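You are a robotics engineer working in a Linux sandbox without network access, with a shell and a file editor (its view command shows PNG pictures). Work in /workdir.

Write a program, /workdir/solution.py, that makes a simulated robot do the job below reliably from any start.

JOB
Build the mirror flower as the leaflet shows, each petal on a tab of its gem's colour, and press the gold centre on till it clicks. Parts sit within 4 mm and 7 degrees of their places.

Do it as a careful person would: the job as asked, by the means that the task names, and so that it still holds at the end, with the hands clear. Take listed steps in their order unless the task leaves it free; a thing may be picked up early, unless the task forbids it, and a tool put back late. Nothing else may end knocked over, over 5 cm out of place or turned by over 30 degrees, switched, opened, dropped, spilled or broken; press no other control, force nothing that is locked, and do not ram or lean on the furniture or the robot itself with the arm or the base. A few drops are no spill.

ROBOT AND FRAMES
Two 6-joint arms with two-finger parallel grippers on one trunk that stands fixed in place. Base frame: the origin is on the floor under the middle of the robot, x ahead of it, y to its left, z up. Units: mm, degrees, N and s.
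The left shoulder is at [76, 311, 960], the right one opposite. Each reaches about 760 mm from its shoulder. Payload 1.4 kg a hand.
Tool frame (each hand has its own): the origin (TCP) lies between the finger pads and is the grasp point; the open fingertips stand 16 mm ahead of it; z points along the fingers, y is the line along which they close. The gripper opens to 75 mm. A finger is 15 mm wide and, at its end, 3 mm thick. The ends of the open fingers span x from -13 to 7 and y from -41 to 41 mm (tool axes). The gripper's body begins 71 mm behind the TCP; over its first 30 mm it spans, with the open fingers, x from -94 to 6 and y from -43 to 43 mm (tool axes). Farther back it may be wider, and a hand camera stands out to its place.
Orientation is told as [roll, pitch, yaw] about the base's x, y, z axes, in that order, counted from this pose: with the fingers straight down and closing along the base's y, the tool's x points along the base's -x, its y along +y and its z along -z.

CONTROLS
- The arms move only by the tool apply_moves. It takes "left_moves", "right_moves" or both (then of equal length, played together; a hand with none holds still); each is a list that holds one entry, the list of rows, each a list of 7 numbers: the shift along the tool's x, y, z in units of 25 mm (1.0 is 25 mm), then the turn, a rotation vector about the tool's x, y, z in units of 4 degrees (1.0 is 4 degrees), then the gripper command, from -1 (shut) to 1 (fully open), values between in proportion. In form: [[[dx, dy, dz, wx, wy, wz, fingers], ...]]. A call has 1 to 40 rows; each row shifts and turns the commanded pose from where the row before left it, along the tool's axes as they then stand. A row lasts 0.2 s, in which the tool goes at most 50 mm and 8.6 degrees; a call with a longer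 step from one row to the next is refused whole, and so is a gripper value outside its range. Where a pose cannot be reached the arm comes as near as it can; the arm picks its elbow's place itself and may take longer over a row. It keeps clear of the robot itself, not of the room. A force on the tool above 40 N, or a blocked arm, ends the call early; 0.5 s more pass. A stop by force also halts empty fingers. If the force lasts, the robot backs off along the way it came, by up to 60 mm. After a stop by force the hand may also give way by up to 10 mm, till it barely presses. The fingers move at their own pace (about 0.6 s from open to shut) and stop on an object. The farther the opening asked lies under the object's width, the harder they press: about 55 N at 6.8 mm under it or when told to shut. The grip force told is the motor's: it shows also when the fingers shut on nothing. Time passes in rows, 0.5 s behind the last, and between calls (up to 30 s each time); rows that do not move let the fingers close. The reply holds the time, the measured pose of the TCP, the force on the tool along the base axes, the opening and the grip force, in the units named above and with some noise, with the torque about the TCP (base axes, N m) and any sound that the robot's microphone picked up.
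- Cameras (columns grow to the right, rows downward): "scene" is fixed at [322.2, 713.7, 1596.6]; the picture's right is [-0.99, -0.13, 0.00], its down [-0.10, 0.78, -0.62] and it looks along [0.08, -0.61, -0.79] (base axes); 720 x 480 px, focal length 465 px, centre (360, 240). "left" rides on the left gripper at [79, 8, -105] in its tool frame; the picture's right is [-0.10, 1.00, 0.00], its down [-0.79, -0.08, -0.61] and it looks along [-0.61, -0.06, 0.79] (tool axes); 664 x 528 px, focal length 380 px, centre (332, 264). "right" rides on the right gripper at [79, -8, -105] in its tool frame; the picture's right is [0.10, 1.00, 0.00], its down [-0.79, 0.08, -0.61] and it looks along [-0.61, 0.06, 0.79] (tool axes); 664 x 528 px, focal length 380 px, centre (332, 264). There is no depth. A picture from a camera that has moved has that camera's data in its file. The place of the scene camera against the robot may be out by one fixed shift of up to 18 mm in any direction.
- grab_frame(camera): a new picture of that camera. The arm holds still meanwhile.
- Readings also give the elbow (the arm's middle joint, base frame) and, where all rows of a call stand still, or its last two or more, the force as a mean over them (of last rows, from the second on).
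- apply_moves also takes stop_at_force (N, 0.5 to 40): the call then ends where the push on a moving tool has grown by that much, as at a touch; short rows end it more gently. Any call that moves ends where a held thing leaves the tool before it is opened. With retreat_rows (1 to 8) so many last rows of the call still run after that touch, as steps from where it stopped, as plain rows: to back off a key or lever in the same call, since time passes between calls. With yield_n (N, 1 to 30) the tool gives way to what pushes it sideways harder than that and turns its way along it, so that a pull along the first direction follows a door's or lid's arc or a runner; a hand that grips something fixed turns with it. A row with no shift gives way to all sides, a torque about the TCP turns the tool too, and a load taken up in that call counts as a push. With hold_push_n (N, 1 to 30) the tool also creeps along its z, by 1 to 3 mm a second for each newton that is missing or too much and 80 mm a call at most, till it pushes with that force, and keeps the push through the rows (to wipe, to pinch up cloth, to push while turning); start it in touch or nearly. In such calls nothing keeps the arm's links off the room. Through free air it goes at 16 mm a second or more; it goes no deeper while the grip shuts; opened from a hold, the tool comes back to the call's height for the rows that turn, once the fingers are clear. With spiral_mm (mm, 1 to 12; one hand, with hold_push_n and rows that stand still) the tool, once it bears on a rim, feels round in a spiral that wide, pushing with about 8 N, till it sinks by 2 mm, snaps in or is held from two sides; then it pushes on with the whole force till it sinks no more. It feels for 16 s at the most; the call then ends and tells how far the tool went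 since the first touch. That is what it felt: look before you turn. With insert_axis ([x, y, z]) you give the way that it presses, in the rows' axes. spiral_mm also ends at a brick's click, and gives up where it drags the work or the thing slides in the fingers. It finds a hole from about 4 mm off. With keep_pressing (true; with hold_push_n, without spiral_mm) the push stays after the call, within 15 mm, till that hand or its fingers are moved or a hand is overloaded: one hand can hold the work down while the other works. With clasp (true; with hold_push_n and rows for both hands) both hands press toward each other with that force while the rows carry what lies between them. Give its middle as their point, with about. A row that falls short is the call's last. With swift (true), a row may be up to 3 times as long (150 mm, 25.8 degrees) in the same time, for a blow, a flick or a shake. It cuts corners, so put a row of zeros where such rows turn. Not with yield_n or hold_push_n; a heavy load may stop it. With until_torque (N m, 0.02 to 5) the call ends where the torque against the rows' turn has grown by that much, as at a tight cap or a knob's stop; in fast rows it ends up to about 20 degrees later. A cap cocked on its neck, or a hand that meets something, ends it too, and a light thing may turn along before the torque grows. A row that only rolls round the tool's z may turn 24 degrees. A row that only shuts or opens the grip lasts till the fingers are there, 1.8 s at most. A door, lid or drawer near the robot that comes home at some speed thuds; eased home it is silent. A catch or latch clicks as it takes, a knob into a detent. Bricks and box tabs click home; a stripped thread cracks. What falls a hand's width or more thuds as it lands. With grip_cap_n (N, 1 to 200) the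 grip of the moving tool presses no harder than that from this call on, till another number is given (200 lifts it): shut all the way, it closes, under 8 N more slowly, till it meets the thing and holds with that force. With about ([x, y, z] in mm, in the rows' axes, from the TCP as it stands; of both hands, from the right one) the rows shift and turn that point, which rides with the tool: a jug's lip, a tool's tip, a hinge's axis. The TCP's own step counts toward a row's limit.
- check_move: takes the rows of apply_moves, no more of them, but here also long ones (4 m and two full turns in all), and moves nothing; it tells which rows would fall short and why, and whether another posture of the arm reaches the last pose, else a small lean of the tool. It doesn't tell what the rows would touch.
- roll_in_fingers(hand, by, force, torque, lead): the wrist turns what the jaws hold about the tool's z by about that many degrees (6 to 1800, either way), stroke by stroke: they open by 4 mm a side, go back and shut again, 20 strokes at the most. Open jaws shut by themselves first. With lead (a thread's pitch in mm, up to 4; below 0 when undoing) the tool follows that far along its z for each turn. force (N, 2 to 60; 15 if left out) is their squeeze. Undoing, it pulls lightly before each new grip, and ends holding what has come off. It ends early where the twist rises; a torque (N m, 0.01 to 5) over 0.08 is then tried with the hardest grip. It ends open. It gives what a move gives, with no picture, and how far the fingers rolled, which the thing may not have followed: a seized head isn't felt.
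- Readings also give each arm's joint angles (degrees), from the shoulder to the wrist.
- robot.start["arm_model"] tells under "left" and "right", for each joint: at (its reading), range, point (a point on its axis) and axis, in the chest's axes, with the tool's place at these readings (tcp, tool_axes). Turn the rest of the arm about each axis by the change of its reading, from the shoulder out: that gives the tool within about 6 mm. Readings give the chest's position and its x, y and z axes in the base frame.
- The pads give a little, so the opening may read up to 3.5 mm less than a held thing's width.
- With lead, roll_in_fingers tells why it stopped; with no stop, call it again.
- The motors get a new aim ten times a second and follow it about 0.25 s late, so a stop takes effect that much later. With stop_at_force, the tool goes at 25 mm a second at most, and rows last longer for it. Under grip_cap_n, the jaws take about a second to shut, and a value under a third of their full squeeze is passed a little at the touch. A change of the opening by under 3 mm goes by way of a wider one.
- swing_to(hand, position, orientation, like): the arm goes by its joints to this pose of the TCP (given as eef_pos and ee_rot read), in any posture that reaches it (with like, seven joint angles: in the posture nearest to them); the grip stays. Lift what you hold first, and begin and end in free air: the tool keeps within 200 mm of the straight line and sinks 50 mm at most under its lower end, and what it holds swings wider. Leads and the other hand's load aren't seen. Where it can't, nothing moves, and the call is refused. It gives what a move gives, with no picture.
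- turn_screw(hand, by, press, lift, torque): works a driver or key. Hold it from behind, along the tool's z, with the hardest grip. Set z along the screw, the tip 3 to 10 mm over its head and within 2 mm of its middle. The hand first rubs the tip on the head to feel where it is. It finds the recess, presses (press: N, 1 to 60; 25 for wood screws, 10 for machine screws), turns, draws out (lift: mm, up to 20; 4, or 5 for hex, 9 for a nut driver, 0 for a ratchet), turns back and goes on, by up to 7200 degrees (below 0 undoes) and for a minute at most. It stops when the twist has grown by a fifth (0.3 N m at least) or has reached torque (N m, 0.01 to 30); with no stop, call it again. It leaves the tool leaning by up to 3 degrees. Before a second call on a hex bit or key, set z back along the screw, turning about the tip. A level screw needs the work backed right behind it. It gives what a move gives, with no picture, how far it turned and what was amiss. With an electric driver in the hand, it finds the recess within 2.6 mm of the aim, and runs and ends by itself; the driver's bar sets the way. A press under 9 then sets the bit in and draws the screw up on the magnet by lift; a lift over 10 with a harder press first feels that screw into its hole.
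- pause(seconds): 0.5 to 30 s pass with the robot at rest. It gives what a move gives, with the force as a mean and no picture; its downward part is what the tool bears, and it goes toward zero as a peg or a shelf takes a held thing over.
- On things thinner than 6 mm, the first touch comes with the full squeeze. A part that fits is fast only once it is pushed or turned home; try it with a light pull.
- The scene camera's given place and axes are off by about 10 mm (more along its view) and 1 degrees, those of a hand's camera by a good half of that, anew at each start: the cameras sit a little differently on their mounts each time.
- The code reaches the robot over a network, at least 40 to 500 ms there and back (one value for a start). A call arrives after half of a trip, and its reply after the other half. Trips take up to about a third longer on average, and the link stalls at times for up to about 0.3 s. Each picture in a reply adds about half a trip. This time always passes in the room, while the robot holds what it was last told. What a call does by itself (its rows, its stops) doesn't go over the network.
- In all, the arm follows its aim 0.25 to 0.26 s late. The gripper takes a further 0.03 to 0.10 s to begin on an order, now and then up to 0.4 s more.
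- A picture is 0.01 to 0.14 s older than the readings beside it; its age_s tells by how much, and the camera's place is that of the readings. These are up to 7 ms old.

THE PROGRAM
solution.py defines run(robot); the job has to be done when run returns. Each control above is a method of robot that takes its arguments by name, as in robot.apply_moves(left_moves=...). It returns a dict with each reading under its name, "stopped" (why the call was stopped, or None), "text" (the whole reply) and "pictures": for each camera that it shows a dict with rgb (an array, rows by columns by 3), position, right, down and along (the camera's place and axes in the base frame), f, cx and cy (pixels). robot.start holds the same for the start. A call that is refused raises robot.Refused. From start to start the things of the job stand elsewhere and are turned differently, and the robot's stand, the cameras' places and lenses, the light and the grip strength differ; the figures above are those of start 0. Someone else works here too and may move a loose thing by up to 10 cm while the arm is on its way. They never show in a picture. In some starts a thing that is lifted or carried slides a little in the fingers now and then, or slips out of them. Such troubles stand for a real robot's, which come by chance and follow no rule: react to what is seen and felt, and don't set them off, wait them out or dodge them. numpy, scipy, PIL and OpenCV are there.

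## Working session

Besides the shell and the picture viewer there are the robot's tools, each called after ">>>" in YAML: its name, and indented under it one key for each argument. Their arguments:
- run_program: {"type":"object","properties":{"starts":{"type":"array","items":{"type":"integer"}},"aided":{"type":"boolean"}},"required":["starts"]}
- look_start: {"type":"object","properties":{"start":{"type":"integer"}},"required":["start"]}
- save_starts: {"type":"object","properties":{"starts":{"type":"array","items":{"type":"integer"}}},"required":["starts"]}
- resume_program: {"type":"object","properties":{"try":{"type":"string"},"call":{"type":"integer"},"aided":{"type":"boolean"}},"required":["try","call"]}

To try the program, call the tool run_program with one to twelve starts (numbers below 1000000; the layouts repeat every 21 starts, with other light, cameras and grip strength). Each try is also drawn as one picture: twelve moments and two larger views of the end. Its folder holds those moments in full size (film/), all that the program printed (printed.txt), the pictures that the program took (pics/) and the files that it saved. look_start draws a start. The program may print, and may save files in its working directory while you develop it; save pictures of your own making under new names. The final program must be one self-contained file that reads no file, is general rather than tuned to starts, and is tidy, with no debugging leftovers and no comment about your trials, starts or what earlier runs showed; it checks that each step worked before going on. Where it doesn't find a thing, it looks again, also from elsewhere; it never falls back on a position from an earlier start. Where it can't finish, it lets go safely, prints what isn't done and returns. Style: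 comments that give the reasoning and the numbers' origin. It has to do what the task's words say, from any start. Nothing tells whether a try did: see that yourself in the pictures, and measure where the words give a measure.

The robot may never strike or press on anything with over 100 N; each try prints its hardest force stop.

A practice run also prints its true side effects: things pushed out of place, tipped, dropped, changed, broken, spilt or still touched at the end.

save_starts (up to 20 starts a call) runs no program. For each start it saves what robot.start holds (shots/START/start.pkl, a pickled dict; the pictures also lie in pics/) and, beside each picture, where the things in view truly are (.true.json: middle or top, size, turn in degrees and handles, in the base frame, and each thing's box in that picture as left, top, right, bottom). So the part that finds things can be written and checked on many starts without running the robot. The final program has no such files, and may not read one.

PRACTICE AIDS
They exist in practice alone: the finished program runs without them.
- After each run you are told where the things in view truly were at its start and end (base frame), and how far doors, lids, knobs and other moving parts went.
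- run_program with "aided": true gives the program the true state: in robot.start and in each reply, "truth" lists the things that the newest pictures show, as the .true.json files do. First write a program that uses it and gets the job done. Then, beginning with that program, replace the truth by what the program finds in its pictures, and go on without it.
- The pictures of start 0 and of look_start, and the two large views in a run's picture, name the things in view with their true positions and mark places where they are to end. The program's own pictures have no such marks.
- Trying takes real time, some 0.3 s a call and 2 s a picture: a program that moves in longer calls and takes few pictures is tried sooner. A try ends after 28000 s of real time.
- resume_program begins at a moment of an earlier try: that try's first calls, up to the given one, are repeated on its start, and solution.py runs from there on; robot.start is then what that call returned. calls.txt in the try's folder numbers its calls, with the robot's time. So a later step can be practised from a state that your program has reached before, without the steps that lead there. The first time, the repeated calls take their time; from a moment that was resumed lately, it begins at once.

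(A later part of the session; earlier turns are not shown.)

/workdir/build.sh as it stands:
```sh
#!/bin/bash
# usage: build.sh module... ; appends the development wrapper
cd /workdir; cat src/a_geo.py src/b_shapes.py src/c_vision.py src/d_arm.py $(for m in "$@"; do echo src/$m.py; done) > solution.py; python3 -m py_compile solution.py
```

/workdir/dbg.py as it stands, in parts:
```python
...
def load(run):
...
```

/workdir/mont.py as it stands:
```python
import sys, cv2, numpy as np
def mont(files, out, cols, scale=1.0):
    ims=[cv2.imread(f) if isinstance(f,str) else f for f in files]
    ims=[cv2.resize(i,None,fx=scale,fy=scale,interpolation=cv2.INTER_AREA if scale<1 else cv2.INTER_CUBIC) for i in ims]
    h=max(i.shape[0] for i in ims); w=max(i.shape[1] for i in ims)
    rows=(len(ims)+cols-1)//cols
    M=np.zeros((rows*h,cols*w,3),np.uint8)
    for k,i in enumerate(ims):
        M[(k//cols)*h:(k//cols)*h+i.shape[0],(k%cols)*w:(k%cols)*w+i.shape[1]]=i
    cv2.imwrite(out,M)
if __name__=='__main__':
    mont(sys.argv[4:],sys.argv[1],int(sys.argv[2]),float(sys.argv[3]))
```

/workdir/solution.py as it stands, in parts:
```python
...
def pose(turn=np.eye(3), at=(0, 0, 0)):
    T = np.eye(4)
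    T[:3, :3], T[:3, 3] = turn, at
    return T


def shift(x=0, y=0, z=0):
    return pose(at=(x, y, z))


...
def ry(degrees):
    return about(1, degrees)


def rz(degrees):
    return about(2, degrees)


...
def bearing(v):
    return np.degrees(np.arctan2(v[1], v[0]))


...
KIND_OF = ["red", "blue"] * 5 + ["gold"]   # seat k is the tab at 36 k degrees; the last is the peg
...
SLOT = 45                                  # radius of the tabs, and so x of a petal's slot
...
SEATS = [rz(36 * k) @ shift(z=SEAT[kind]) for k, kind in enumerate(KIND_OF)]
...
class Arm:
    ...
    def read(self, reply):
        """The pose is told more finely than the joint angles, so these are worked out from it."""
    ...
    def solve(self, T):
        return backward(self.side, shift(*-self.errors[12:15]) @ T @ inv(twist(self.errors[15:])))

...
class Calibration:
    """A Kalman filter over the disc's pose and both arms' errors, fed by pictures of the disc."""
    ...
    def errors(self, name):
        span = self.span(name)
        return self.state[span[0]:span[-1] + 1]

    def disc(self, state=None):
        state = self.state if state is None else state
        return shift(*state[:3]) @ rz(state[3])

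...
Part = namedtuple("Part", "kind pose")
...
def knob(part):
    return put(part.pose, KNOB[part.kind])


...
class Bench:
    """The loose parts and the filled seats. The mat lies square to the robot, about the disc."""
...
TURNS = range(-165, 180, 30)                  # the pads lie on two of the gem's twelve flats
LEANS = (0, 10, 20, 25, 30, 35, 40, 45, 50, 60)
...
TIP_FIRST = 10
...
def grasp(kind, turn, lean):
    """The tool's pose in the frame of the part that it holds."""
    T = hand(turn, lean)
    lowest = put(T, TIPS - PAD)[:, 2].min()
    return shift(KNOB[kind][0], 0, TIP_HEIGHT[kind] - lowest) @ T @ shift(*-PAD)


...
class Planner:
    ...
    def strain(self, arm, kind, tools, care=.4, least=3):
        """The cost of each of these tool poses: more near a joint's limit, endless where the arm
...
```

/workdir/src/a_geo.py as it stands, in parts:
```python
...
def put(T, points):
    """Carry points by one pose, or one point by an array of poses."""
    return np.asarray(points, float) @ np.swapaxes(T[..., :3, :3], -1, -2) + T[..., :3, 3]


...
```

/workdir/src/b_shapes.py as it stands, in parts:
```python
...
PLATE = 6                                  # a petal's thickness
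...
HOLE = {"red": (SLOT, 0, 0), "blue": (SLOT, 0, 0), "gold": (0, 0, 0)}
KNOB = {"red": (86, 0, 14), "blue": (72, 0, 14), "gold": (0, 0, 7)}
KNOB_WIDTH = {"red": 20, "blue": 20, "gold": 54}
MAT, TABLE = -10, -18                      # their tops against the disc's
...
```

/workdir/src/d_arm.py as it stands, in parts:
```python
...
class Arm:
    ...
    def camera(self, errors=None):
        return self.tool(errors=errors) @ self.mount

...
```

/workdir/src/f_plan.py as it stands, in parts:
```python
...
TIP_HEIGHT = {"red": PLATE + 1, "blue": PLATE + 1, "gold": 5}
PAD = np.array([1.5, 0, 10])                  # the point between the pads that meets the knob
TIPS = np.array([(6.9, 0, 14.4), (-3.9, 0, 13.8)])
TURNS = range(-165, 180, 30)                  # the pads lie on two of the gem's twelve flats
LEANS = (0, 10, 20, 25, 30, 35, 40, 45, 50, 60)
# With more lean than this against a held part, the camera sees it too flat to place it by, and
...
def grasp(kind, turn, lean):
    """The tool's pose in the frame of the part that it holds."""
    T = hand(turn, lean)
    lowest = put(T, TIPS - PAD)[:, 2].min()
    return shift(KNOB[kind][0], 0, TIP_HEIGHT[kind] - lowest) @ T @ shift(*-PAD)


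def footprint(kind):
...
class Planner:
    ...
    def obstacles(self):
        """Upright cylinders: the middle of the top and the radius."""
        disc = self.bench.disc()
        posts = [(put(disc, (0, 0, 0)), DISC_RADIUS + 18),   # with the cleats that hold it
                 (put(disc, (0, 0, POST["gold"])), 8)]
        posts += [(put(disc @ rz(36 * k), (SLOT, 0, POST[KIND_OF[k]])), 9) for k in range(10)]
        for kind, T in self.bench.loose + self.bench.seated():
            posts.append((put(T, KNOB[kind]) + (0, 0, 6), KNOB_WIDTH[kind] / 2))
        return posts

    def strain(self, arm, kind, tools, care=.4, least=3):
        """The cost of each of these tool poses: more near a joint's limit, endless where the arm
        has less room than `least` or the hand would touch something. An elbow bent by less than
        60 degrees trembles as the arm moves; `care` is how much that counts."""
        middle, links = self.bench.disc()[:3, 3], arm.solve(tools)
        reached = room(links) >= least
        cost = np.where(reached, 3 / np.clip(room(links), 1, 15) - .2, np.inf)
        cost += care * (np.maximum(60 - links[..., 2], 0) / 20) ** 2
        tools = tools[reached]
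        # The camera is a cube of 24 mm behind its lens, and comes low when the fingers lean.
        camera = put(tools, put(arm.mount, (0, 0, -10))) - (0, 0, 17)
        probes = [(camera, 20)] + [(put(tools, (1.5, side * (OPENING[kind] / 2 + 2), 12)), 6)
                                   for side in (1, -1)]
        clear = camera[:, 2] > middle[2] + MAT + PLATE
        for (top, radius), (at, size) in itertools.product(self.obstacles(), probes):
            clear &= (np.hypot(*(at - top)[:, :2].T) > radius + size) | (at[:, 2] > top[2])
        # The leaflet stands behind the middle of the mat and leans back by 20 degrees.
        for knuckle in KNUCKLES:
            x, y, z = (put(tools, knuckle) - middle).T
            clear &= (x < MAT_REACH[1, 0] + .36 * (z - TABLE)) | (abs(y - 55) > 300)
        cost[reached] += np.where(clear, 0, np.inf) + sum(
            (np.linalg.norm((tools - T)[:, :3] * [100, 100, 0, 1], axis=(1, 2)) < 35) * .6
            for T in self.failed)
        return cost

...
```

```bash
cd /workdir; cat t_plan.py; cat t11.py; time python3 t_plan.py 14; ls shots runs
```

```text
exec(open('solution.py').read());exec(open('dbg.py').read())
import json
class R: pass
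DISCS={**{k:(467,0) for k in(0,8,19)},**{k:(467,50) for k in(1,3,9,11)},**{k:(467,-50) for k in(2,12,13,16,18)},**{k:(517,-100) for k in(4,7,10)},5:(517,50),6:(517,50),14:(617,-50),15:(467,-100),17:(417,0)}
for n in map(int,sys.argv[1:]) if sys.argv[1:] else range(20):
    r=R();r.start=pickle.load(open(f'shots/{n}/start.pkl','rb'))
    cal=Calibration();cal.state[:4]=[*DISCS[n],758,0]
    arms=[Arm(r,k,cal.errors(k)) for k in('left','right')];b=Bench(cal);pl=Planner(arms,b)
    seen={}
    for f in glob.glob(f'shots/{n}/pics/*.true.json'):
        for t in json.load(open(f))['things']: seen[tuple(t['centre'])]=t
    for t in seen.values():
        k={'large':'red','small':'blue','gold':'gold'}.get(t['name'].split()[0])
        if k: b.loose.append(Part(k,shift(*t['centre'][:2],748)@rz(t['yaw']+90)@shift(x=-{'red':65.5,'blue':55.3,'gold':0}[k])))
    if n==7: b.loose=[Part(p.kind,shift(675,-409,749)@ry(17)@rz(174+90)@shift(x=-55.3)) if abs(knob(p)[0]-675)<20 and p.kind=='blue' else p for p in b.loose]
    out=[];t0=time.time()
    for k in NAME:
        for it in range(20):
            if not b.parts(k): break
            c=pl.next_carry(k)
            if not c: out.append('NO '+k);break
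            b.forget(c.part)
            lean=round(180-slope(c.grasp));turn=round(wrap(heading_of(c.grasp)))
            out.append(f"{c.arm.name[0].upper()}{'*' if c.seat is None else c.seat}({turn},{lean}{",T" if slope(c.goal)>1 else ""})")
            if c.seat is None: b.loose.append(Part(k,b.disc()@c.goal))
            else: b.filled.add(c.seat)
        out.append('|')
    print(n,DISCS[n],len(b.filled),' '.join(out),round(time.time()-t0,1))
exec(open('solution.py').read());exec(open('dbg.py').read())
class R: pass
r=R();r.start=pickle.load(open('shots/14/start.pkl','rb'))
cal=Calibration();cal.state[:4]=[617,-50,758,0]
arms=[Arm(r,k,cal.errors(k)) for k in('left','right')]
for k,arm,turn in((0,1,15),(0,0,-15),(1,1,-15),(1,0,-75),(1,0,-45),(9,1,45),(2,0,-105),(2,0,-75)):
  for lean,tau in((40,0),(45,0),(50,0),(45,5),(45,10),(45,15),(50,10),(40,15)):
    kind=KIND_OF[k];a=arms[arm];o=[]
    for up in (POST[kind]-SEAT[kind]+4,5 if tau else 0):
        T=cal.disc()@SEATS[k]@shift(z=up)@shift(*HOLE[kind])@ry(-tau)@shift(*-np.array(HOLE[kind]))@grasp(kind,turn,lean)
        o+=[a.solve(T),inv(cal.disc())@T@a.mount]
    print(k,a.name,turn,lean,tau,'q',o[0].round(),'lens',o[1][:3,3].round(),o[3][:3,3].round())
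14 (617, -50) 10 L2(-75,45) L4(-135,35) L6(105,40) R*(-165,40) L*(15,50) R0(45,45,T) R8(105,40) | R9(45,45) R3(-75,40) R5(-105,25) R7(105,30) NO blue | R10(75,35) | 5.0
runs:
002_start1
003_start0
004_start0
005_start0
005_start15
005_start5
006_start0
006_start2
007_start0
008_start2
009_start1
009_start4
009_start5
010_start3
011_start3
012_start3
013_start20
013_start23
013_start7

shots:
0
1
10
11
12
13
14
15
16
17
18
19
2
3
4
5
6
7
8
9
real	0m6.224s
user	0m5.807s
sys	0m0.567s
```

```bash
cd /workdir; python3 t11.py; ls shots/14/pics; python3 - <<'E'
import json,glob
seen={}
for f in glob.glob('shots/14/pics/*.true.json'):
    for t in json.load(open(f))['things']: seen[tuple(t['centre'])]=t
for t in seen.values(): print(t['name'],t['centre'],t.get('yaw'),t.get('size'))
E
```

```text
0 right 15 40 0 q [22. 78. 28. 34. 95.  5.] lens [-40. -42.  67.] [-40. -42.  52.]
0 right 15 45 0 q [22. 79. 28. 28. 95.  5.] lens [-43. -42.  55.] [-43. -42.  40.]
0 right 15 50 0 q [22. 78. 33. 19. 96.  5.] lens [-45. -43.  43.] [-45. -43.  28.]
0 right 15 45 5 q [23. 78. 33. 20. 97.  4.] lens [-46. -42.  47.] [-46. -42.  37.]
0 right 15 45 10 q [23. 71. 49.  6. 98.  3.] lens [-49. -42.  39.] [-49. -42.  29.]
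0 right 15 45 15 q [ 24.  67.  60.  -6. 100.   1.] lens [-51. -42.  31.] [-51. -42.  21.]
0 right 15 50 10 q [23. 68. 59. -6. 99.  2.] lens [-48. -43.  27.] [-48. -43.  17.]
0 right 15 40 15 q [ 24.  70.  50.   6. 100.   2.] lens [-51. -42.  43.] [-51. -42.  33.]
0 left -15 40 0 q [ 30.  78.  28.  35. 100.  12.] lens [-41.  41.  67.] [-41.  41.  52.]
0 left -15 45 0 q [ 30.  79.  28.  29. 101.  11.] lens [-44.  42.  55.] [-44.  42.  40.]
0 left -15 50 0 q [ 31.  81.  28.  23. 102.  10.] lens [-46.  43.  43.] [-46.  43.  28.]
0 left -15 45 5 q [ 31.  80.  28.  23. 103.  10.] lens [-47.  42.  47.] [-47.  42.  37.]
0 left -15 45 10 q [ 32.  81.  28.  18. 105.   8.] lens [-50.  42.  39.] [-50.  42.  29.]
0 left -15 45 15 q [ 33.  83.  28.  12. 107.   6.] lens [-51.  42.  30.] [-51.  42.  20.]
0 left -15 50 10 q [ 32.  83.  28.  11. 106.   7.] lens [-49.  43.  27.] [-49.  43.  17.]
0 left -15 40 15 q [ 32.  81.  28.  18. 107.   7.] lens [-52.  41.  42.] [-52.  41.  32.]
1 right -15 40 0 q [26. 77. 28. 35. 93.  4.] lens [-63. -12.  74.] [-63. -12.  59.]
1 right -15 45 0 q [26. 78. 28. 29. 94.  4.] lens [-66. -13.  62.] [-66. -13.  47.]
1 right -15 50 0 q [26. 73. 43. 15. 94.  3.] lens [-67. -14.  50.] [-67. -14.  35.]
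1 right -15 45 5 q [26. 72. 43. 15. 93.  4.] lens [-68. -15.  53.] [-68. -15.  43.]
1 right -15 45 10 q [26. 67. 56.  2. 92.  5.] lens [-70. -17.  43.] [-70. -17.  33.]
1 right -15 45 15 q [25. 64. 66. -9. 91.  5.] lens [-71. -17.  33.] [-71. -17.  23.]
1 right -15 50 10 q [26. 64. 65. -9. 93.  5.] lens [-70. -16.  31.] [-70. -16.  21.]
1 right -15 40 15 q [25. 66. 57.  2. 91.  5.] lens [-71. -18.  45.] [-71. -18.  35.]
1 left -75 40 0 q [ 25.  77.  28.  36.  81. -11.] lens [-41. 132.  74.] [-41. 132.  59.]
1 left -75 45 0 q [ 25.  78.  28.  30.  80. -10.] lens [-43. 134.  62.] [-43. 134.  47.]
1 left -75 50 0 q [ 24.  78.  32.  22.  79. -10.] lens [-45. 135.  50.] [-45. 135.  35.]
1 left -75 45 5 q [ 26.  78.  28.  27.  84. -12.] lens [-46. 132.  62.] [-46. 132.  52.]
1 left -75 45 10 q [ 27.  77.  31.  23.  88. -15.] lens [-49. 130.  61.] [-49. 130.  51.]
1 left -75 45 15 q [ 28.  73.  41.  15.  92. -17.] lens [-52. 128.  60.] [-52. 128.  50.]
1 left -75 50 10 q [ 27.  70.  48.   8.  86. -15.] lens [-49. 132.  49.] [-49. 132.  39.]
1 left -75 40 15 q [ 29.  78.  28.  28.  94. -17.] lens [-52. 124.  72.] [-52. 124.  62.]
1 left -45 40 0 q [ 29.  77.  28.  37. 103.  15.] lens [-73.  70.  74.] [-73.  70.  59.]
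1 left -45 45 0 q [ 29.  78.  28.  31. 104.  15.] lens [-75.  71.  62.] [-75.  71.  47.]
1 left -45 50 0 q [ 30.  80.  28.  24. 106.  14.] lens [-77.  71.  50.] [-77.  71.  35.]
1 left -45 45 5 q [ 31.  79.  28.  27. 108.  12.] lens [-78.  69.  56.] [-78.  69.  46.]
1 left -45 45 10 q [ 32.  80.  28.  24. 112.  10.] lens [-80.  67.  50.] [-80.  67.  40.]
1 left -45 45 15 q [ 33.  76.  37.  15. 116.   6.] lens [-82.  66.  44.] [-82.  66.  34.]
1 left -45 50 10 q [ 32.  73.  45.   8. 113.   8.] lens [-80.  69.  38.] [-80.  69.  28.]
1 left -45 40 15 q [ 33.  79.  28.  26. 115.   9.] lens [-82.  64.  56.] [-82.  64.  46.]
9 right 45 40 0 q [20. 74. 34. 33. 97.  8.] lens [-72. -71.  74.] [-72. -71.  59.]
9 right 45 45 0 q [20. 66. 51. 18. 98.  8.] lens [-75. -71.  62.] [-75. -71.  47.]
9 right 45 50 0 q [21. 62. 63.  5. 99.  7.] lens [-76. -71.  50.] [-76. -71.  35.]
9 right 45 45 5 q [ 22.  64.  59.  10. 102.   6.] lens [-77. -69.  56.] [-77. -69.  46.]
9 right 45 45 10 q [ 23.  62.  65.   3. 105.   3.] lens [-79. -68.  50.] [-79. -68.  40.]
9 right 45 45 15 q [ 24.  60.  70.  -4. 109.   1.] lens [-81. -66.  44.] [-81. -66.  34.]
9 right 45 50 10 q [ 23.  60.  73.  -8. 106.   2.] lens [-80. -69.  39.] [-80. -69.  29.]
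9 right 45 40 15 q [ 24.  63.  61.   7. 109.   2.] lens [-81. -64.  56.] [-81. -64.  46.]
2 left -105 40 0 q [24. 70. 43. 27. 84. -7.] lens [-82. 161.  67.] [-82. 161.  52.]
2 left -105 45 0 q [23. 65. 57. 14. 83. -7.] lens [-84. 162.  55.] [-84. 162.  40.]
2 left -105 50 0 q [23. 61. 67.  2. 82. -6.] lens [-85. 163.  43.] [-85. 163.  28.]
2 left -105 45 5 q [25. 65. 55. 16. 88. -9.] lens [-85. 158.  62.] [-85. 158.  52.]
2 left -105 45 10 q [ 26.  65.  53.  18.  92. -12.] lens [-87. 154.  69.] [-87. 154.  59.]
2 left -105 45 15 q [ 28.  66.  51.  20.  97. -14.] lens [-88. 150.  75.] [-88. 150.  65.]
2 left -105 50 10 q [ 26.  61.  64.   7.  91. -12.] lens [-87. 157.  57.] [-87. 157.  47.]
2 left -105 40 15 q [ 28.  74.  32.  36.  99. -13.] lens [-87. 145.  86.] [-87. 145.  76.]
2 left -75 40 0 q [ 28.  74.  35.  34. 106.  19.] lens [-107.   96.   67.] [-107.   96.   52.]
2 left -75 45 0 q [ 28.  67.  51.  20. 108.  18.] lens [-109.   96.   55.] [-109.   96.   40.]
2 left -75 50 0 q [ 29.  64.  62.   8. 109.  17.] lens [-111.   96.   43.] [-111.   96.   28.]
2 left -75 45 5 q [ 30.  68.  49.  21. 112.  16.] lens [-110.   93.   56.] [-110.   93.   46.]
2 left -75 45 10 q [ 31.  70.  46.  22. 117.  14.] lens [-112.   89.   56.] [-112.   89.   46.]
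2 left -75 45 15 q [ 33.  71.  43.  23. 121.  11.] lens [-113.   86.   57.] [-113.   86.   47.]
2 left -75 50 10 q [ 32.  65.  58.   9. 118.  12.] lens [-113.   91.   45.] [-113.   91.   35.]
2 left -75 40 15 q [ 32.  78.  28.  38. 120.  14.] lens [-111.   83.   68.] [-111.   83.   58.]
000_left.json
000_left.png
000_left.true.json
000_right.json
000_right.png
000_right.true.json
000_scene.json
000_scene.png
000_scene.true.json
large flower petal [526.0, 382.0, 756.0] 127.0 [74.0, 103.0, 20.0]
large flower petal [515.0, 253.0, 758.0] 7.0 [74.0, 103.0, 20.0]
large flower petal [519.0, 144.0, 758.0] 90.0 [74.0, 103.0, 20.0]
large flower petal [716.0, 321.0, 758.0] -102.0 [74.0, 103.0, 20.0]
large flower petal [668.0, 156.0, 758.0] 50.0 [74.0, 103.0, 20.0]
small flower petal [548.0, -244.0, 758.0] -100.0 [50.0, 83.0, 20.0]
small flower petal [540.0, -326.0, 758.0] 85.0 [50.0, 83.0, 20.0]
small flower petal [689.0, -449.0, 758.0] -149.0 [50.0, 83.0, 20.0]
small flower petal [576.0, -448.0, 758.0] 6.0 [50.0, 83.0, 20.0]
small flower petal [741.0, -330.0, 758.0] -101.0 [50.0, 83.0, 20.0]
gold flower centre [472.0, -491.0, 751.0] -146.0 [54.0, 54.0, 14.0]
```

>>> look_start:
  start: 14

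```text
time_s: 0.0
left_eef_pos: [287.4, 426.8, 1015.8]
left_ee_rot: [-0.5, 0.4, 0.8]
left_ft_force: [0.3, 0.4, 0.2]
left_wrist_torque: [-0.05, 0.0, 0.01]
left_width: 74.8
left_grip_force: 0.0
left_joint angles: [-25.3, 7.0, 0.0, 89.1, 84.5, 89.8, -24.5]
left_elbow: [110.0, 323.3, 1220.5]
right_eef_pos: [233.7, -491.0, 999.4]
right_ee_rot: [0.1, 0.9, -0.8]
right_ft_force: [0.8, 0.5, 0.5]
right_wrist_torque: [0.0, 0.03, 0.04]
right_width: 74.9
right_grip_force: 0.0
right_joint angles: [-41.0, 4.7, 0.0, 95.5, 80.6, 90.5, -40.2]
right_elbow: [90.6, -322.6, 1223.8]
chest position: [-0.1, -0.2, 960.0]
chest axes: [[1.0, 0.0, 0.0], [0.0, 1.0, 0.0], [0.0, 0.0, 1.0]]
pictures: runs/014_start14/pics/000_scene.png, runs/014_start14/pics/000_right.png, runs/014_start14/pics/000_left.png
```

View /workdir/runs/014_start14/pics/000_scene.png

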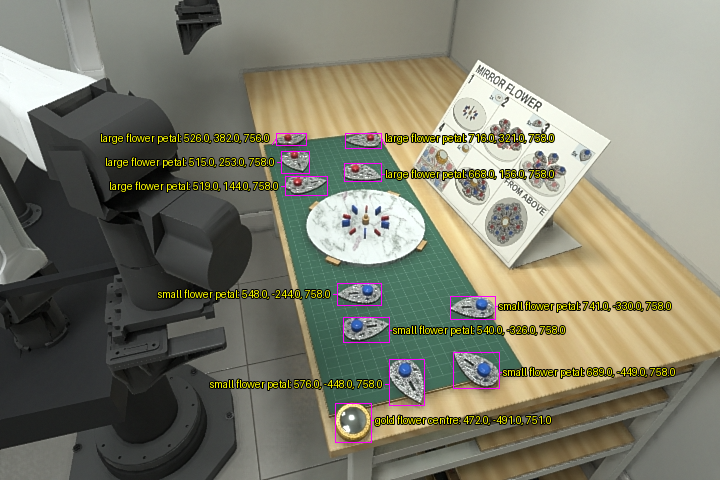

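```bash
cd /workdir; cat > t12.py <<'E'
exec(open('solution.py').read());exec(open('dbg.py').read())
import json
class R: pass
n=14
r=R();r.start=pickle.load(open(f'shots/{n}/start.pkl','rb'))
cal=Calibration();cal.state[:4]=[617,-50,758,0]
arms=[Arm(r,k,cal.errors(k)) for k in('left','right')];b=Bench(cal);pl=Planner(arms,b)
seen={}
for f in glob.glob(f'shots/{n}/pics/*.true.json'):
    for t in json.load(open(f))['things']: seen[tuple(t['centre'])]=t
for t in seen.values():
    k={'large':'red','small':'blue','gold':'gold'}.get(t['name'].split()[0])
    if k: b.loose.append(Part(k,shift(*t['centre'][:2],748)@rz(t['yaw']+90)@shift(x=-{'red':65.5,'blue':55.3,'gold':0}[k])))
turns, leans = np.array(list(itertools.product(TURNS, LEANS))).T
for p in b.loose:
    G = np.array([grasp(p.kind, *a) for a in zip(turns, leans)])
    for arm in arms:
        c=pl.strain(arm,p.kind,p.pose@G)
        ok=np.isfinite(c)
        print(p.kind,knob(p).round(),round(bearing(p.pose[:,0])),arm.name,ok.sum(),[(int(t),int(l),int(arm.solve(p.pose@g)[2])) for t,l,g in zip(turns[ok],leans[ok],G[ok])][:12] if ok.sum()<13 else '')
for filled in (set(),{0,2,4,6,8},{0,2,4,6,8,3,5,7,9}):
  b.filled=set(filled)
  print('filled',filled)
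  for k in range(10):
    if k in filled: continue
    kind=KIND_OF[k]
    G = np.array([grasp(kind, *a) for a in zip(turns, leans)])
    for m,M in enumerate([np.eye(4), shift(SLOT) @ ry(-TIP_FIRST) @ shift(-SLOT)]):
      for arm in arms:
        T=cal.disc()@SEATS[k]@M@G
        c=pl.strain(arm,kind,T); ok=np.isfinite(c)&(leans<=45)
        if ok.any(): print(' ',k,'T' if m else '-',arm.name,[(int(t),int(l),int(arm.solve(g)[2])) for t,l,g in zip(turns[ok],leans[ok],T[ok])][:10])
E
python3 t12.py
```

```text
red [510. 370. 762.] -143 left 60 
red [510. 370. 762.] -143 right 0 []
red [513. 273. 762.] 97 left 61 
red [513. 273. 762.] 97 right 0 []
red [498. 144. 762.] 180 left 61 
red [498. 144. 762.] 180 right 10 [(-165, 40, 45), (-165, 45, 57), (-165, 50, 65), (-135, 35, 43), (-135, 40, 57), (-135, 45, 68), (-135, 50, 76), (-105, 40, 46), (-105, 45, 57), (-105, 50, 66)]
red [736. 317. 762.] -12 left 1 [(15, 50, 47)]
red [736. 317. 762.] -12 right 0 []
red [652. 169. 762.] 140 left 15 
red [652. 169. 762.] 140 right 0 []
blue [ 564. -247.  762.] -10 left 0 []
blue [ 564. -247.  762.] -10 right 55 
blue [ 523. -325.  762.] 175 left 0 []
blue [ 523. -325.  762.] 175 right 59 
blue [ 698. -463.  762.] -59 left 0 []
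blue [ 698. -463.  762.] -59 right 3 [(15, 50, 45), (45, 45, 47), (75, 50, 44)]
blue [ 574. -431.  762.] 96 left 0 []
blue [ 574. -431.  762.] 96 right 33 
blue [ 757. -333.  762.] -11 left 0 []
blue [ 757. -333.  762.] -11 right 0 []
gold [ 472. -491.  755.] -56 left 0 []
gold [ 472. -491.  755.] -56 right 61 
filled set()
  0 T right [(15, 40, 34), (15, 45, 49), (45, 45, 41)]
  1 T left [(-75, 45, 32)]
  1 T right [(-45, 45, 38), (-15, 40, 44), (-15, 45, 56), (15, 40, 33), (15, 45, 47)]
  2 - left [(-135, 45, 31), (-105, 40, 43), (-105, 45, 57), (-75, 40, 36), (-75, 45, 51)]
  2 - right [(-45, 45, 35)]
  2 T left [(-105, 40, 38), (-105, 45, 53), (-75, 45, 47)]
  2 T right [(-75, 45, 42), (-45, 40, 45), (-45, 45, 57)]
  3 - left [(-165, 35, 46), (-165, 40, 58), (-165, 45, 67), (-135, 30, 40), (-135, 35, 56), (-135, 40, 67), (-135, 45, 76), (-105, 35, 45), (-105, 40, 57), (-105, 45, 66)]
  3 - right [(-105, 40, 48), (-105, 45, 59), (-75, 35, 43), (-75, 40, 58), (-75, 45, 68), (-45, 40, 44), (-45, 45, 56)]
  3 T left [(-165, 40, 33), (-165, 45, 50), (-135, 40, 48), (-135, 45, 61), (-105, 45, 47)]
  3 T right [(-105, 35, 41), (-105, 40, 54), (-105, 45, 64), (-75, 35, 50), (-75, 40, 62), (-75, 45, 72), (-45, 35, 34), (-45, 40, 49), (-45, 45, 60)]
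  4 - left [(-165, 25, 49), (-165, 30, 62), (-165, 35, 72), (-165, 40, 81), (-165, 45, 88), (-135, 25, 35), (-135, 30, 49), (-135, 35, 59), (-135, 40, 67), (-135, 45, 74)]
  4 - right [(-165, 30, 37), (-165, 35, 48), (-165, 40, 55), (-165, 45, 62), (-135, 25, 45), (-135, 30, 59), (-135, 35, 69), (-135, 40, 77), (-135, 45, 84), (-105, 25, 49)]
  4 T left [(-165, 35, 45), (-165, 40, 59), (-165, 45, 70), (-135, 40, 37), (-135, 45, 50), (135, 45, 35), (165, 35, 41), (165, 40, 56), (165, 45, 67)]
  4 T right [(-165, 35, 32), (-165, 40, 44), (-165, 45, 53), (-135, 30, 46), (-135, 35, 59), (-135, 40, 70), (-135, 45, 78), (-105, 30, 50), (-105, 35, 63), (-105, 40, 73)]
  5 - left [(-165, 40, 39), (-165, 45, 49), (105, 35, 42), (105, 40, 54), (105, 45, 63), (135, 30, 45), (135, 35, 59), (135, 40, 69), (135, 45, 78), (165, 30, 41)]
  5 - right [(-165, 20, 51), (-165, 25, 64), (-165, 30, 74), (-165, 35, 83), (-165, 40, 90), (-165, 45, 97), (-135, 20, 50), (-135, 25, 63), (-135, 30, 73), (-135, 35, 81)]
  5 T left [(105, 45, 37), (135, 40, 48), (135, 45, 61), (165, 40, 43), (165, 45, 57)]
  5 T right [(-165, 25, 32), (-165, 30, 51), (-165, 35, 64), (-165, 40, 74), (-165, 45, 83), (-135, 30, 50), (-135, 35, 62), (-135, 40, 73), (-135, 45, 81), (-105, 35, 40)]
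  6 - left [(75, 40, 39), (75, 45, 53), (105, 35, 36), (105, 40, 53), (105, 45, 64), (135, 40, 38), (135, 45, 52)]
  6 - right [(-165, 20, 60), (-165, 25, 70), (-165, 30, 78), (-165, 35, 86), (-165, 40, 92), (-165, 45, 98), (-135, 20, 51), (-135, 25, 57), (-135, 30, 63), (-135, 35, 68)]
  6 T left [(75, 45, 44), (105, 40, 44), (105, 45, 58), (135, 45, 44)]
  6 T right [(-165, 25, 42), (-165, 30, 56), (-165, 35, 66), (-165, 40, 75), (-165, 45, 83), (-135, 35, 39), (-135, 40, 48), (-135, 45, 55), (105, 35, 32), (105, 40, 42)]
  7 - right [(-165, 40, 33), (-165, 45, 38), (75, 25, 31), (75, 30, 44), (75, 35, 53), (75, 40, 61), (75, 45, 67), (105, 20, 32), (105, 25, 51), (105, 30, 63)]
  7 T left [(75, 45, 40)]
  7 T right [(75, 40, 39), (75, 45, 50), (105, 30, 43), (105, 35, 58), (105, 40, 68), (105, 45, 77), (135, 30, 48), (135, 35, 62), (135, 40, 72), (135, 45, 81)]
  8 - right [(45, 40, 43), (45, 45, 54), (75, 30, 36), (75, 35, 53), (75, 40, 64), (75, 45, 73), (105, 30, 34), (105, 35, 52), (105, 40, 63), (105, 45, 72)]
  8 T right [(45, 40, 42), (45, 45, 53), (75, 30, 35), (75, 35, 53), (75, 40, 64), (75, 45, 73), (105, 30, 34), (105, 35, 52), (105, 40, 64), (105, 45, 73)]
  9 - right [(45, 40, 35), (45, 45, 52), (75, 45, 47)]
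  9 T right [(15, 45, 44), (45, 35, 40), (45, 40, 54), (45, 45, 64), (75, 35, 35), (75, 40, 51), (75, 45, 61)]
filled {0, 2, 4, 6, 8}
  1 T left [(-75, 45, 32)]
  1 T right [(-15, 40, 44), (-15, 45, 56), (15, 40, 33), (15, 45, 47)]
  3 - left [(-165, 35, 46), (-165, 40, 58), (-165, 45, 67), (-135, 30, 40), (-135, 35, 56), (-135, 40, 67), (-135, 45, 76), (-105, 35, 45), (-105, 40, 57), (-105, 45, 66)]
  3 - right [(-105, 40, 48), (-105, 45, 59), (-75, 35, 43), (-75, 40, 58), (-75, 45, 68), (-45, 40, 44), (-45, 45, 56)]
  3 T left [(-165, 40, 33), (-165, 45, 50), (-135, 40, 48), (-135, 45, 61), (-105, 45, 47)]
  3 T right [(-105, 35, 41), (-105, 40, 54), (-105, 45, 64), (-75, 35, 50), (-75, 40, 62), (-75, 45, 72), (-45, 35, 34), (-45, 40, 49)]
  5 - left [(-165, 40, 39), (-165, 45, 49), (105, 35, 42), (105, 40, 54), (105, 45, 63), (135, 30, 45), (135, 35, 59), (135, 40, 69), (135, 45, 78), (165, 30, 41)]
  5 - right [(-165, 20, 51), (-165, 25, 64), (-165, 30, 74), (-165, 35, 83), (-165, 40, 90), (-165, 45, 97), (-135, 20, 50), (-135, 25, 63), (-135, 30, 73), (-135, 35, 81)]
  5 T left [(105, 45, 37), (135, 40, 48), (135, 45, 61), (165, 40, 43), (165, 45, 57)]
  5 T right [(-165, 25, 32), (-165, 30, 51), (-165, 35, 64), (-165, 40, 74), (-165, 45, 83), (-135, 30, 50), (-135, 35, 62), (-135, 40, 73), (-135, 45, 81), (-105, 35, 40)]
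  7 - right [(-165, 40, 33), (-165, 45, 38), (75, 25, 31), (75, 30, 44), (75, 35, 53), (75, 40, 61), (75, 45, 67), (105, 20, 32), (105, 25, 51), (105, 30, 63)]
  7 T left [(75, 45, 40)]
  7 T right [(75, 40, 39), (75, 45, 50), (105, 30, 43), (105, 35, 58), (105, 40, 68), (105, 45, 77), (135, 30, 48), (135, 35, 62), (135, 40, 72), (135, 45, 81)]
  9 - right [(45, 40, 35), (45, 45, 52), (75, 45, 47)]
  9 T right [(15, 45, 44), (45, 35, 40), (45, 40, 54), (75, 35, 35), (75, 40, 51), (75, 45, 61)]
filled {0, 2, 3, 4, 5, 6, 7, 8, 9}
  1 T left [(-75, 45, 32)]
```

```bash
cd /workdir; cp -r src src_v2; python3 - <<'E'
import re
p='src/f_plan.py';s=open(p).read()
s=s.replace("LEANS = (0, 10, 20, 25, 30, 35, 40, 45, 50, 60)","LEANS = (0, 10, 20, 25, 30, 35, 40, 45, 50, 53, 56, 60)")
s=s.replace("""    lowest = put(T, TIPS - PAD)[:, 2].min()
    return shift(KNOB[kind][0], 0, TIP_HEIGHT[kind] - lowest) @ T @ shift(*-PAD)
""","""    lowest = put(T, TIPS - PAD)[:, 2].min()
    height = TIP_HEIGHT[kind] + 3 * (lean > 50)   # a higher grip keeps the camera off the mat
    return shift(KNOB[kind][0], 0, height - lowest) @ T @ shift(*-PAD)
""")
s=s.replace("""        camera = put(tools, put(arm.mount, (0, 0, -10))) - (0, 0, 17)
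""","""        camera = put(tools, put(arm.mount, (0, 0, -10)))
        camera[:, 2] -= 12 * abs((tools @ arm.mount)[:, 2, :3]).sum(1)
""")
s=s.replace("""        clear = camera[:, 2] > middle[2] + MAT + PLATE
""","""        clear = camera[:, 2] > middle[2] + MAT + 2
""")
s=s.replace("""            posts.append((put(T, KNOB[kind]) + (0, 0, 6), KNOB_WIDTH[kind] / 2))
""","""            posts.append((put(T, KNOB[kind]) + (0, 0, 6), KNOB_WIDTH[kind] / 2))
            posts.append((put(T, np.add(KNOB[kind], HOLE[kind]) / 2 * [1, 1, 0] + (0, 0, PLATE)), 40))
""")
open(p,'w').write(s)
E
./build.sh e_bench f_plan g_job dev; python3 t_plan.py 14 7 5
```

```text
14 (617, -50) 11 L2(-75,45) L4(-135,35) L6(105,40) R*(-165,40) L*(15,50) R0(45,45,T) R8(105,40) | R1(-15,40,T) R9(45,45) R*(15,53) R3(-75,40) R5(-105,25) R7(105,30) | R10(75,35) | 6.6
7 (517, -100) 11 L4(105,25) L6(75,35) R0(45,35) R*(-75,25) R2(-45,25) L*(75,10) R8(45,20) | R7(45,0) R5(-45,0) R3(-15,20) R1(-15,30) R*(75,53) R9(45,20) | R10(105,0) | 7.0
5 (517, 50) 11 L4(-75,0) L6(75,10) L2(-45,20) L0(-15,35) L8(45,35) | R7(75,25) R5(-105,30) R9(75,35) R*(75,0) L1(-45,25) R*(-15,40) L3(-45,0) | R10(-165,30) | 8.4
```

>>> run_program:
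  starts: [35,28,22,26,27,31,34,40]

```text
start 35: the program ran to its end; ended at 897 s after 380 calls; force stops 0; side effects: none; picture: runs/015_start35/film.png
truly, at the start (base frame, mm): large flower petal middle [526.0, 382.0, 756.0], turned 127.0 degrees; large flower petal middle [515.0, 253.0, 758.0], turned 7.0 degrees; large flower petal middle [519.0, 144.0, 758.0], turned 90.0 degrees; large flower petal middle [716.0, 321.0, 758.0], turned -102.0 degrees; large flower petal middle [668.0, 156.0, 758.0], turned 50.0 degrees; small flower petal middle [548.0, -244.0, 758.0], turned -100.0 degrees; small flower petal middle [540.0, -326.0, 758.0], turned 85.0 degrees; small flower petal middle [689.0, -449.0, 758.0], turned -149.0 degrees; small flower petal middle [576.0, -448.0, 758.0], turned 6.0 degrees; small flower petal middle [741.0, -330.0, 758.0], turned -101.0 degrees; gold flower centre middle [472.0, -491.0, 751.0], turned -146.0 degrees
truly, at the end (base frame, mm): large flower petal middle [562.0, -89.0, 768.0], turned 126.0 degrees; large flower petal middle [636.0, 12.0, 768.0], turned -19.0 degrees; large flower petal middle [636.0, -112.0, 768.0], turned -161.0 degrees; large flower petal middle [681.0, -50.0, 768.0], turned -90.0 degrees; large flower petal middle [562.0, -11.0, 768.0], turned 54.0 degrees; small flower petal middle [660.0, -17.0, 775.0], turned -54.0 degrees; small flower petal middle [598.0, -102.0, 775.0], turned 163.0 degrees; small flower petal middle [660.0, -82.0, 775.0], turned -126.0 degrees; small flower petal middle [559.0, -49.0, 775.0], turned 89.0 degrees; small flower petal middle [598.0, 3.0, 775.0], turned 18.0 degrees; gold flower centre middle [615.0, -50.0, 780.0], turned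 -26.0 degrees
Trouble: the fingers missed a small petal
The flower is built.
calls 381 real 1290 cpu 72

start 28: the program ran to its end; ended at 123 s after 60 calls; force stops 0; side effects: none; picture: runs/015_start28/film.png
truly, at the start (base frame, mm): large flower petal middle [457.0, 349.0, 755.0], turned -168.0 degrees; large flower petal middle [431.0, 183.0, 758.0], turned -90.0 degrees; large flower petal middle [419.0, 94.0, 758.0], turned 90.0 degrees; large flower petal middle [576.0, 258.0, 758.0], turned 106.0 degrees; large flower petal middle [604.0, 112.0, 758.0], turned -169.0 degrees; small flower petal middle [457.0, -367.0, 758.0], turned -11.0 degrees; small flower petal middle [368.0, -383.0, 758.0], turned 160.0 degrees; small flower petal middle [675.0, -409.0, 757.0], turned 174.0 degrees; small flower petal middle [588.0, -295.0, 758.0], turned -54.0 degrees; small flower petal middle [439.0, -494.0, 758.0], turned -46.0 degrees; gold flower centre middle [544.0, -458.0, 755.0], turned 44.0 degrees
truly, at the end (base frame, mm): large flower petal middle [457.0, 349.0, 755.0], turned -168.0 degrees; large flower petal middle [431.0, 183.0, 758.0], turned -90.0 degrees; large flower petal middle [419.0, 94.0, 758.0], turned 90.0 degrees; large flower petal middle [576.0, 258.0, 758.0], turned 106.0 degrees; large flower petal middle [604.0, 112.0, 758.0], turned -169.0 degrees; small flower petal middle [457.0, -367.0, 758.0], turned -11.0 degrees; small flower petal middle [368.0, -383.0, 758.0], turned 160.0 degrees; small flower petal middle [675.0, -409.0, 757.0], turned 174.0 degrees; small flower petal middle [588.0, -295.0, 758.0], turned -54.0 degrees; small flower petal middle [439.0, -494.0, 758.0], turned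 -46.0 degrees; gold flower centre middle [544.0, -458.0, 755.0], turned 44.0 degrees
Trouble: the left camera doesn't show the disc well enough
Trouble: the left camera doesn't show the disc well enough
Gave up: 2 troubles in a row
Not seen in place: 5 x large petal, 5 x small petal, 1 x gold centre
calls 61 real 164 cpu 18

start 22: the program ran to its end; ended at 646 s after 286 calls; force stops 0; side effects: none; picture: runs/015_start22/film.png
truly, at the start (base frame, mm): large flower petal middle [353.0, 467.0, 759.0], turned 1.0 degrees; large flower petal middle [380.0, 333.0, 758.0], turned -90.0 degrees; large flower petal middle [369.0, 244.0, 758.0], turned 90.0 degrees; large flower petal middle [510.0, 465.0, 758.0], turned 123.0 degrees; large flower petal middle [515.0, 348.0, 758.0], turned 88.0 degrees; small flower petal middle [365.0, -141.0, 758.0], turned -86.0 degrees; small flower petal middle [413.0, -276.0, 758.0], turned -1.0 degrees; small flower petal middle [323.0, -357.0, 758.0], turned 9.0 degrees; small flower petal middle [524.0, -225.0, 758.0], turned -8.0 degrees; small flower petal middle [634.0, -263.0, 756.0], turned -147.0 degrees; gold flower centre middle [318.0, -236.0, 755.0], turned 80.0 degrees; marble disc middle [467.0, 50.0, 765.0], turned -90.0 degrees; green project board middle [455.0, 50.0, 748.0], turned -90.0 degrees
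truly, at the end (base frame, mm): large flower petal middle [485.0, 113.0, 768.0], turned -18.0 degrees; large flower petal middle [530.0, 50.0, 768.0], turned -90.0 degrees; large flower petal middle [484.0, -12.0, 768.0], turned -162.0 degrees; small flower petal middle [510.0, 82.0, 775.0], turned -55.0 degrees; small flower petal middle [509.0, 18.0, 775.0], turned -125.0 degrees
The flower is built.
calls 287 real 1032 cpu 61

start 26: the program ran to its end; ended at 731 s after 309 calls; force stops 0; side effects: none; picture: runs/015_start26/film.png
truly, at the start (base frame, mm): large flower petal middle [454.0, 454.0, 758.0], turned -14.0 degrees; large flower petal middle [430.0, 333.0, 758.0], turned -90.0 degrees; large flower petal middle [419.0, 244.0, 758.0], turned 90.0 degrees; large flower petal middle [637.0, 470.0, 758.0], turned -144.0 degrees; large flower petal middle [585.0, 272.0, 758.0], turned -96.0 degrees; small flower petal middle [443.0, -222.0, 758.0], turned -82.0 degrees; small flower petal middle [681.0, -287.0, 756.0], turned -79.0 degrees; small flower petal middle [469.0, -308.0, 758.0], turned 94.0 degrees; small flower petal middle [628.0, -144.0, 758.0], turned 75.0 degrees; small flower petal middle [565.0, -233.0, 758.0], turned -90.0 degrees; gold flower centre middle [416.0, -388.0, 752.0], turned 63.0 degrees; green project board middle [505.0, 50.0, 748.0], turned -90.0 degrees; marble disc middle [517.0, 50.0, 765.0], turned -90.0 degrees
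truly, at the end (base frame, mm): large flower petal middle [462.0, 88.0, 768.0], turned 53.0 degrees; large flower petal middle [536.0, 112.0, 768.0], turned -18.0 degrees; large flower petal middle [462.0, 11.0, 768.0], turned 124.0 degrees; large flower petal middle [536.0, -13.0, 768.0], turned -162.0 degrees; large flower petal middle [581.0, 49.0, 768.0], turned -90.0 degrees; small flower petal middle [460.0, 49.0, 775.0], turned 90.0 degrees; small flower petal middle [498.0, 102.0, 775.0], turned 18.0 degrees; small flower petal middle [498.0, -3.0, 775.0], turned 161.0 degrees; small flower petal middle [560.0, 82.0, 775.0], turned -55.0 degrees; small flower petal middle [560.0, 17.0, 775.0], turned -126.0 degrees; gold flower centre middle [515.0, 49.0, 780.0], turned -147.0 degrees
Trouble: the right arm fell short: no reach
The flower is built.
calls 310 real 1122 cpu 57

start 27: the program ran to its end; ended at 610 s after 270 calls; force stops 0; side effects: none; picture: runs/015_start27/film.png
truly, at the start (base frame, mm): large flower petal middle [446.0, 553.0, 750.0], turned 27.0 degrees; large flower petal middle [380.0, 354.0, 758.0], turned 66.0 degrees; large flower petal middle [419.0, 244.0, 758.0], turned 90.0 degrees; large flower petal middle [615.0, 427.0, 758.0], turned 25.0 degrees; large flower petal middle [614.0, 270.0, 758.0], turned -163.0 degrees; small flower petal middle [415.0, -141.0, 758.0], turned -86.0 degrees; small flower petal middle [440.0, -226.0, 758.0], turned 85.0 degrees; small flower petal middle [421.0, -350.0, 758.0], turned -38.0 degrees; small flower petal middle [657.0, -259.0, 758.0], turned 165.0 degrees; small flower petal middle [553.0, -155.0, 758.0], turned -159.0 degrees; gold flower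 centre middle [531.0, -337.0, 755.0], turned 67.0 degrees
truly, at the end (base frame, mm): large flower petal middle [537.0, 115.0, 768.0], turned -17.0 degrees; large flower petal middle [464.0, 90.0, 768.0], turned 55.0 degrees; large flower petal middle [464.0, 13.0, 768.0], turned 126.0 degrees; large flower petal middle [583.0, 52.0, 768.0], turned -90.0 degrees; large flower petal middle [538.0, -10.0, 768.0], turned -161.0 degrees; small flower petal middle [562.0, 84.0, 775.0], turned -54.0 degrees; small flower petal middle [462.0, 52.0, 775.0], turned 91.0 degrees; small flower petal middle [500.0, 105.0, 775.0], turned 18.0 degrees; small flower petal middle [563.0, 20.0, 775.0], turned -125.0 degrees; small flower petal middle [501.0, -1.0, 775.0], turned 163.0 degrees; gold flower centre middle [518.0, 52.0, 780.0], turned 155.0 degrees
The flower is built.
calls 271 real 997 cpu 52

start 31: the program ran to its end; ended at 631 s after 293 calls; force stops 0; side effects: none; picture: runs/015_start31/film.png
truly, at the start (base frame, mm): large flower petal middle [381.0, 301.0, 758.0], turned -70.0 degrees; large flower petal middle [431.0, 183.0, 758.0], turned -90.0 degrees; large flower petal middle [419.0, 94.0, 758.0], turned 90.0 degrees; large flower petal middle [579.0, 326.0, 757.0], turned -65.0 degrees; large flower petal middle [619.0, 172.0, 758.0], turned 139.0 degrees; small flower petal middle [392.0, -331.0, 758.0], turned -175.0 degrees; small flower petal middle [430.0, -434.0, 758.0], turned -90.0 degrees; small flower petal middle [518.0, -522.0, 758.0], turned -133.0 degrees; small flower petal middle [683.0, -486.0, 756.0], turned 45.0 degrees; small flower petal middle [621.0, -384.0, 758.0], turned 69.0 degrees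; gold flower centre middle [564.0, -291.0, 755.0], turned 39.0 degrees
truly, at the end (base frame, mm): large flower petal middle [462.0, -61.0, 768.0], turned 55.0 degrees; large flower petal middle [581.0, -99.0, 768.0], turned -89.0 degrees; large flower petal middle [536.0, -162.0, 768.0], turned -161.0 degrees; large flower petal middle [536.0, -37.0, 768.0], turned -16.0 degrees; large flower petal middle [462.0, -138.0, 768.0], turned 125.0 degrees; small flower petal middle [498.0, -152.0, 775.0], turned 160.0 degrees; small flower petal middle [560.0, -132.0, 775.0], turned -125.0 degrees; small flower petal middle [560.0, -67.0, 775.0], turned -54.0 degrees; small flower petal middle [461.0, -99.0, 775.0], turned 91.0 degrees; small flower petal middle [499.0, -47.0, 775.0], turned 17.0 degrees; gold flower centre middle [516.0, -99.0, 780.0], turned 69.0 degrees
Trouble: the left arm fell short: no reach
The flower is built.
calls 294 real 1021 cpu 59

start 34: the program ran to its end; ended at 605 s after 272 calls; force stops 0; side effects: none; picture: runs/015_start34/film.png
truly, at the start (base frame, mm): large flower petal middle [348.0, 388.0, 756.0], turned -147.0 degrees; large flower petal middle [381.0, 233.0, 758.0], turned -90.0 degrees; large flower petal middle [369.0, 144.0, 758.0], turned 90.0 degrees; large flower petal middle [543.0, 358.0, 758.0], turned -157.0 degrees; large flower petal middle [538.0, 191.0, 758.0], turned -179.0 degrees; small flower petal middle [324.0, -337.0, 758.0], turned 74.0 degrees; small flower petal middle [437.0, -400.0, 758.0], turned -166.0 degrees; small flower petal middle [631.0, -421.0, 756.0], turned 67.0 degrees; small flower petal middle [492.0, -248.0, 758.0], turned -175.0 degrees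; small flower petal middle [350.0, -464.0, 758.0], turned 8.0 degrees; gold flower centre middle [593.0, -310.0, 755.0], turned 64.0 degrees; marble disc middle [467.0, -50.0, 765.0], turned -90.0 degrees; green project board middle [455.0, -50.0, 748.0], turned -90.0 degrees
truly, at the end (base frame, mm): large flower petal middle [412.0, -11.0, 768.0], turned 53.0 degrees; large flower petal middle [486.0, 12.0, 768.0], turned -18.0 degrees; large flower petal middle [486.0, -112.0, 768.0], turned -161.0 degrees; large flower petal middle [530.0, -49.0, 768.0], turned -89.0 degrees; large flower petal middle [412.0, -89.0, 768.0], turned 126.0 degrees; small flower petal middle [448.0, 3.0, 775.0], turned 17.0 degrees; small flower petal middle [447.0, -102.0, 775.0], turned 162.0 degrees; small flower petal middle [509.0, -83.0, 775.0], turned -126.0 degrees; small flower petal middle [510.0, -17.0, 775.0], turned -53.0 degrees; small flower petal middle [409.0, -50.0, 775.0], turned 92.0 degrees; gold flower centre middle [465.0, -50.0, 780.0], turned 63.0 degrees
The flower is built.
calls 273 real 962 cpu 54

start 40: the program ran to its end; ended at 603 s after 270 calls; force stops 0; side effects: none; picture: runs/015_start40/film.png
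truly, at the start (base frame, mm): large flower petal middle [379.0, 372.0, 758.0], turned 90.0 degrees; large flower petal middle [358.0, 260.0, 758.0], turned 145.0 degrees; large flower petal middle [500.0, 484.0, 750.0], turned 90.0 degrees; large flower petal middle [604.0, 362.0, 758.0], turned 6.0 degrees; large flower petal middle [554.0, 219.0, 758.0], turned 151.0 degrees; small flower petal middle [365.0, -191.0, 758.0], turned -86.0 degrees; small flower petal middle [390.0, -276.0, 758.0], turned 85.0 degrees; small flower petal middle [639.0, -368.0, 755.0], turned 80.0 degrees; small flower petal middle [423.0, -374.0, 758.0], turned -176.0 degrees; small flower petal middle [515.0, -283.0, 758.0], turned -90.0 degrees; gold flower centre middle [534.0, -439.0, 752.0], turned -17.0 degrees; marble disc middle [467.0, 0.0, 765.0], turned -90.0 degrees; green project board middle [455.0, 0.0, 748.0], turned -90.0 degrees
truly, at the end (base frame, mm): large flower petal middle [486.0, 61.0, 768.0], turned -18.0 degrees; large flower petal middle [412.0, -39.0, 768.0], turned 126.0 degrees; large flower petal middle [413.0, 38.0, 768.0], turned 53.0 degrees; large flower petal middle [531.0, -2.0, 768.0], turned -91.0 degrees; large flower petal middle [486.0, -64.0, 768.0], turned -163.0 degrees; small flower petal middle [410.0, 0.0, 775.0], turned 90.0 degrees; small flower petal middle [449.0, 52.0, 775.0], turned 18.0 degrees; small flower petal middle [511.0, 31.0, 775.0], turned -54.0 degrees; small flower petal middle [448.0, -54.0, 775.0], turned 161.0 degrees; small flower petal middle [510.0, -34.0, 775.0], turned -126.0 degrees; gold flower centre middle [466.0, -1.0, 780.0], turned 45.0 degrees
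The flower is built.
calls 271 real 937 cpu 56
```

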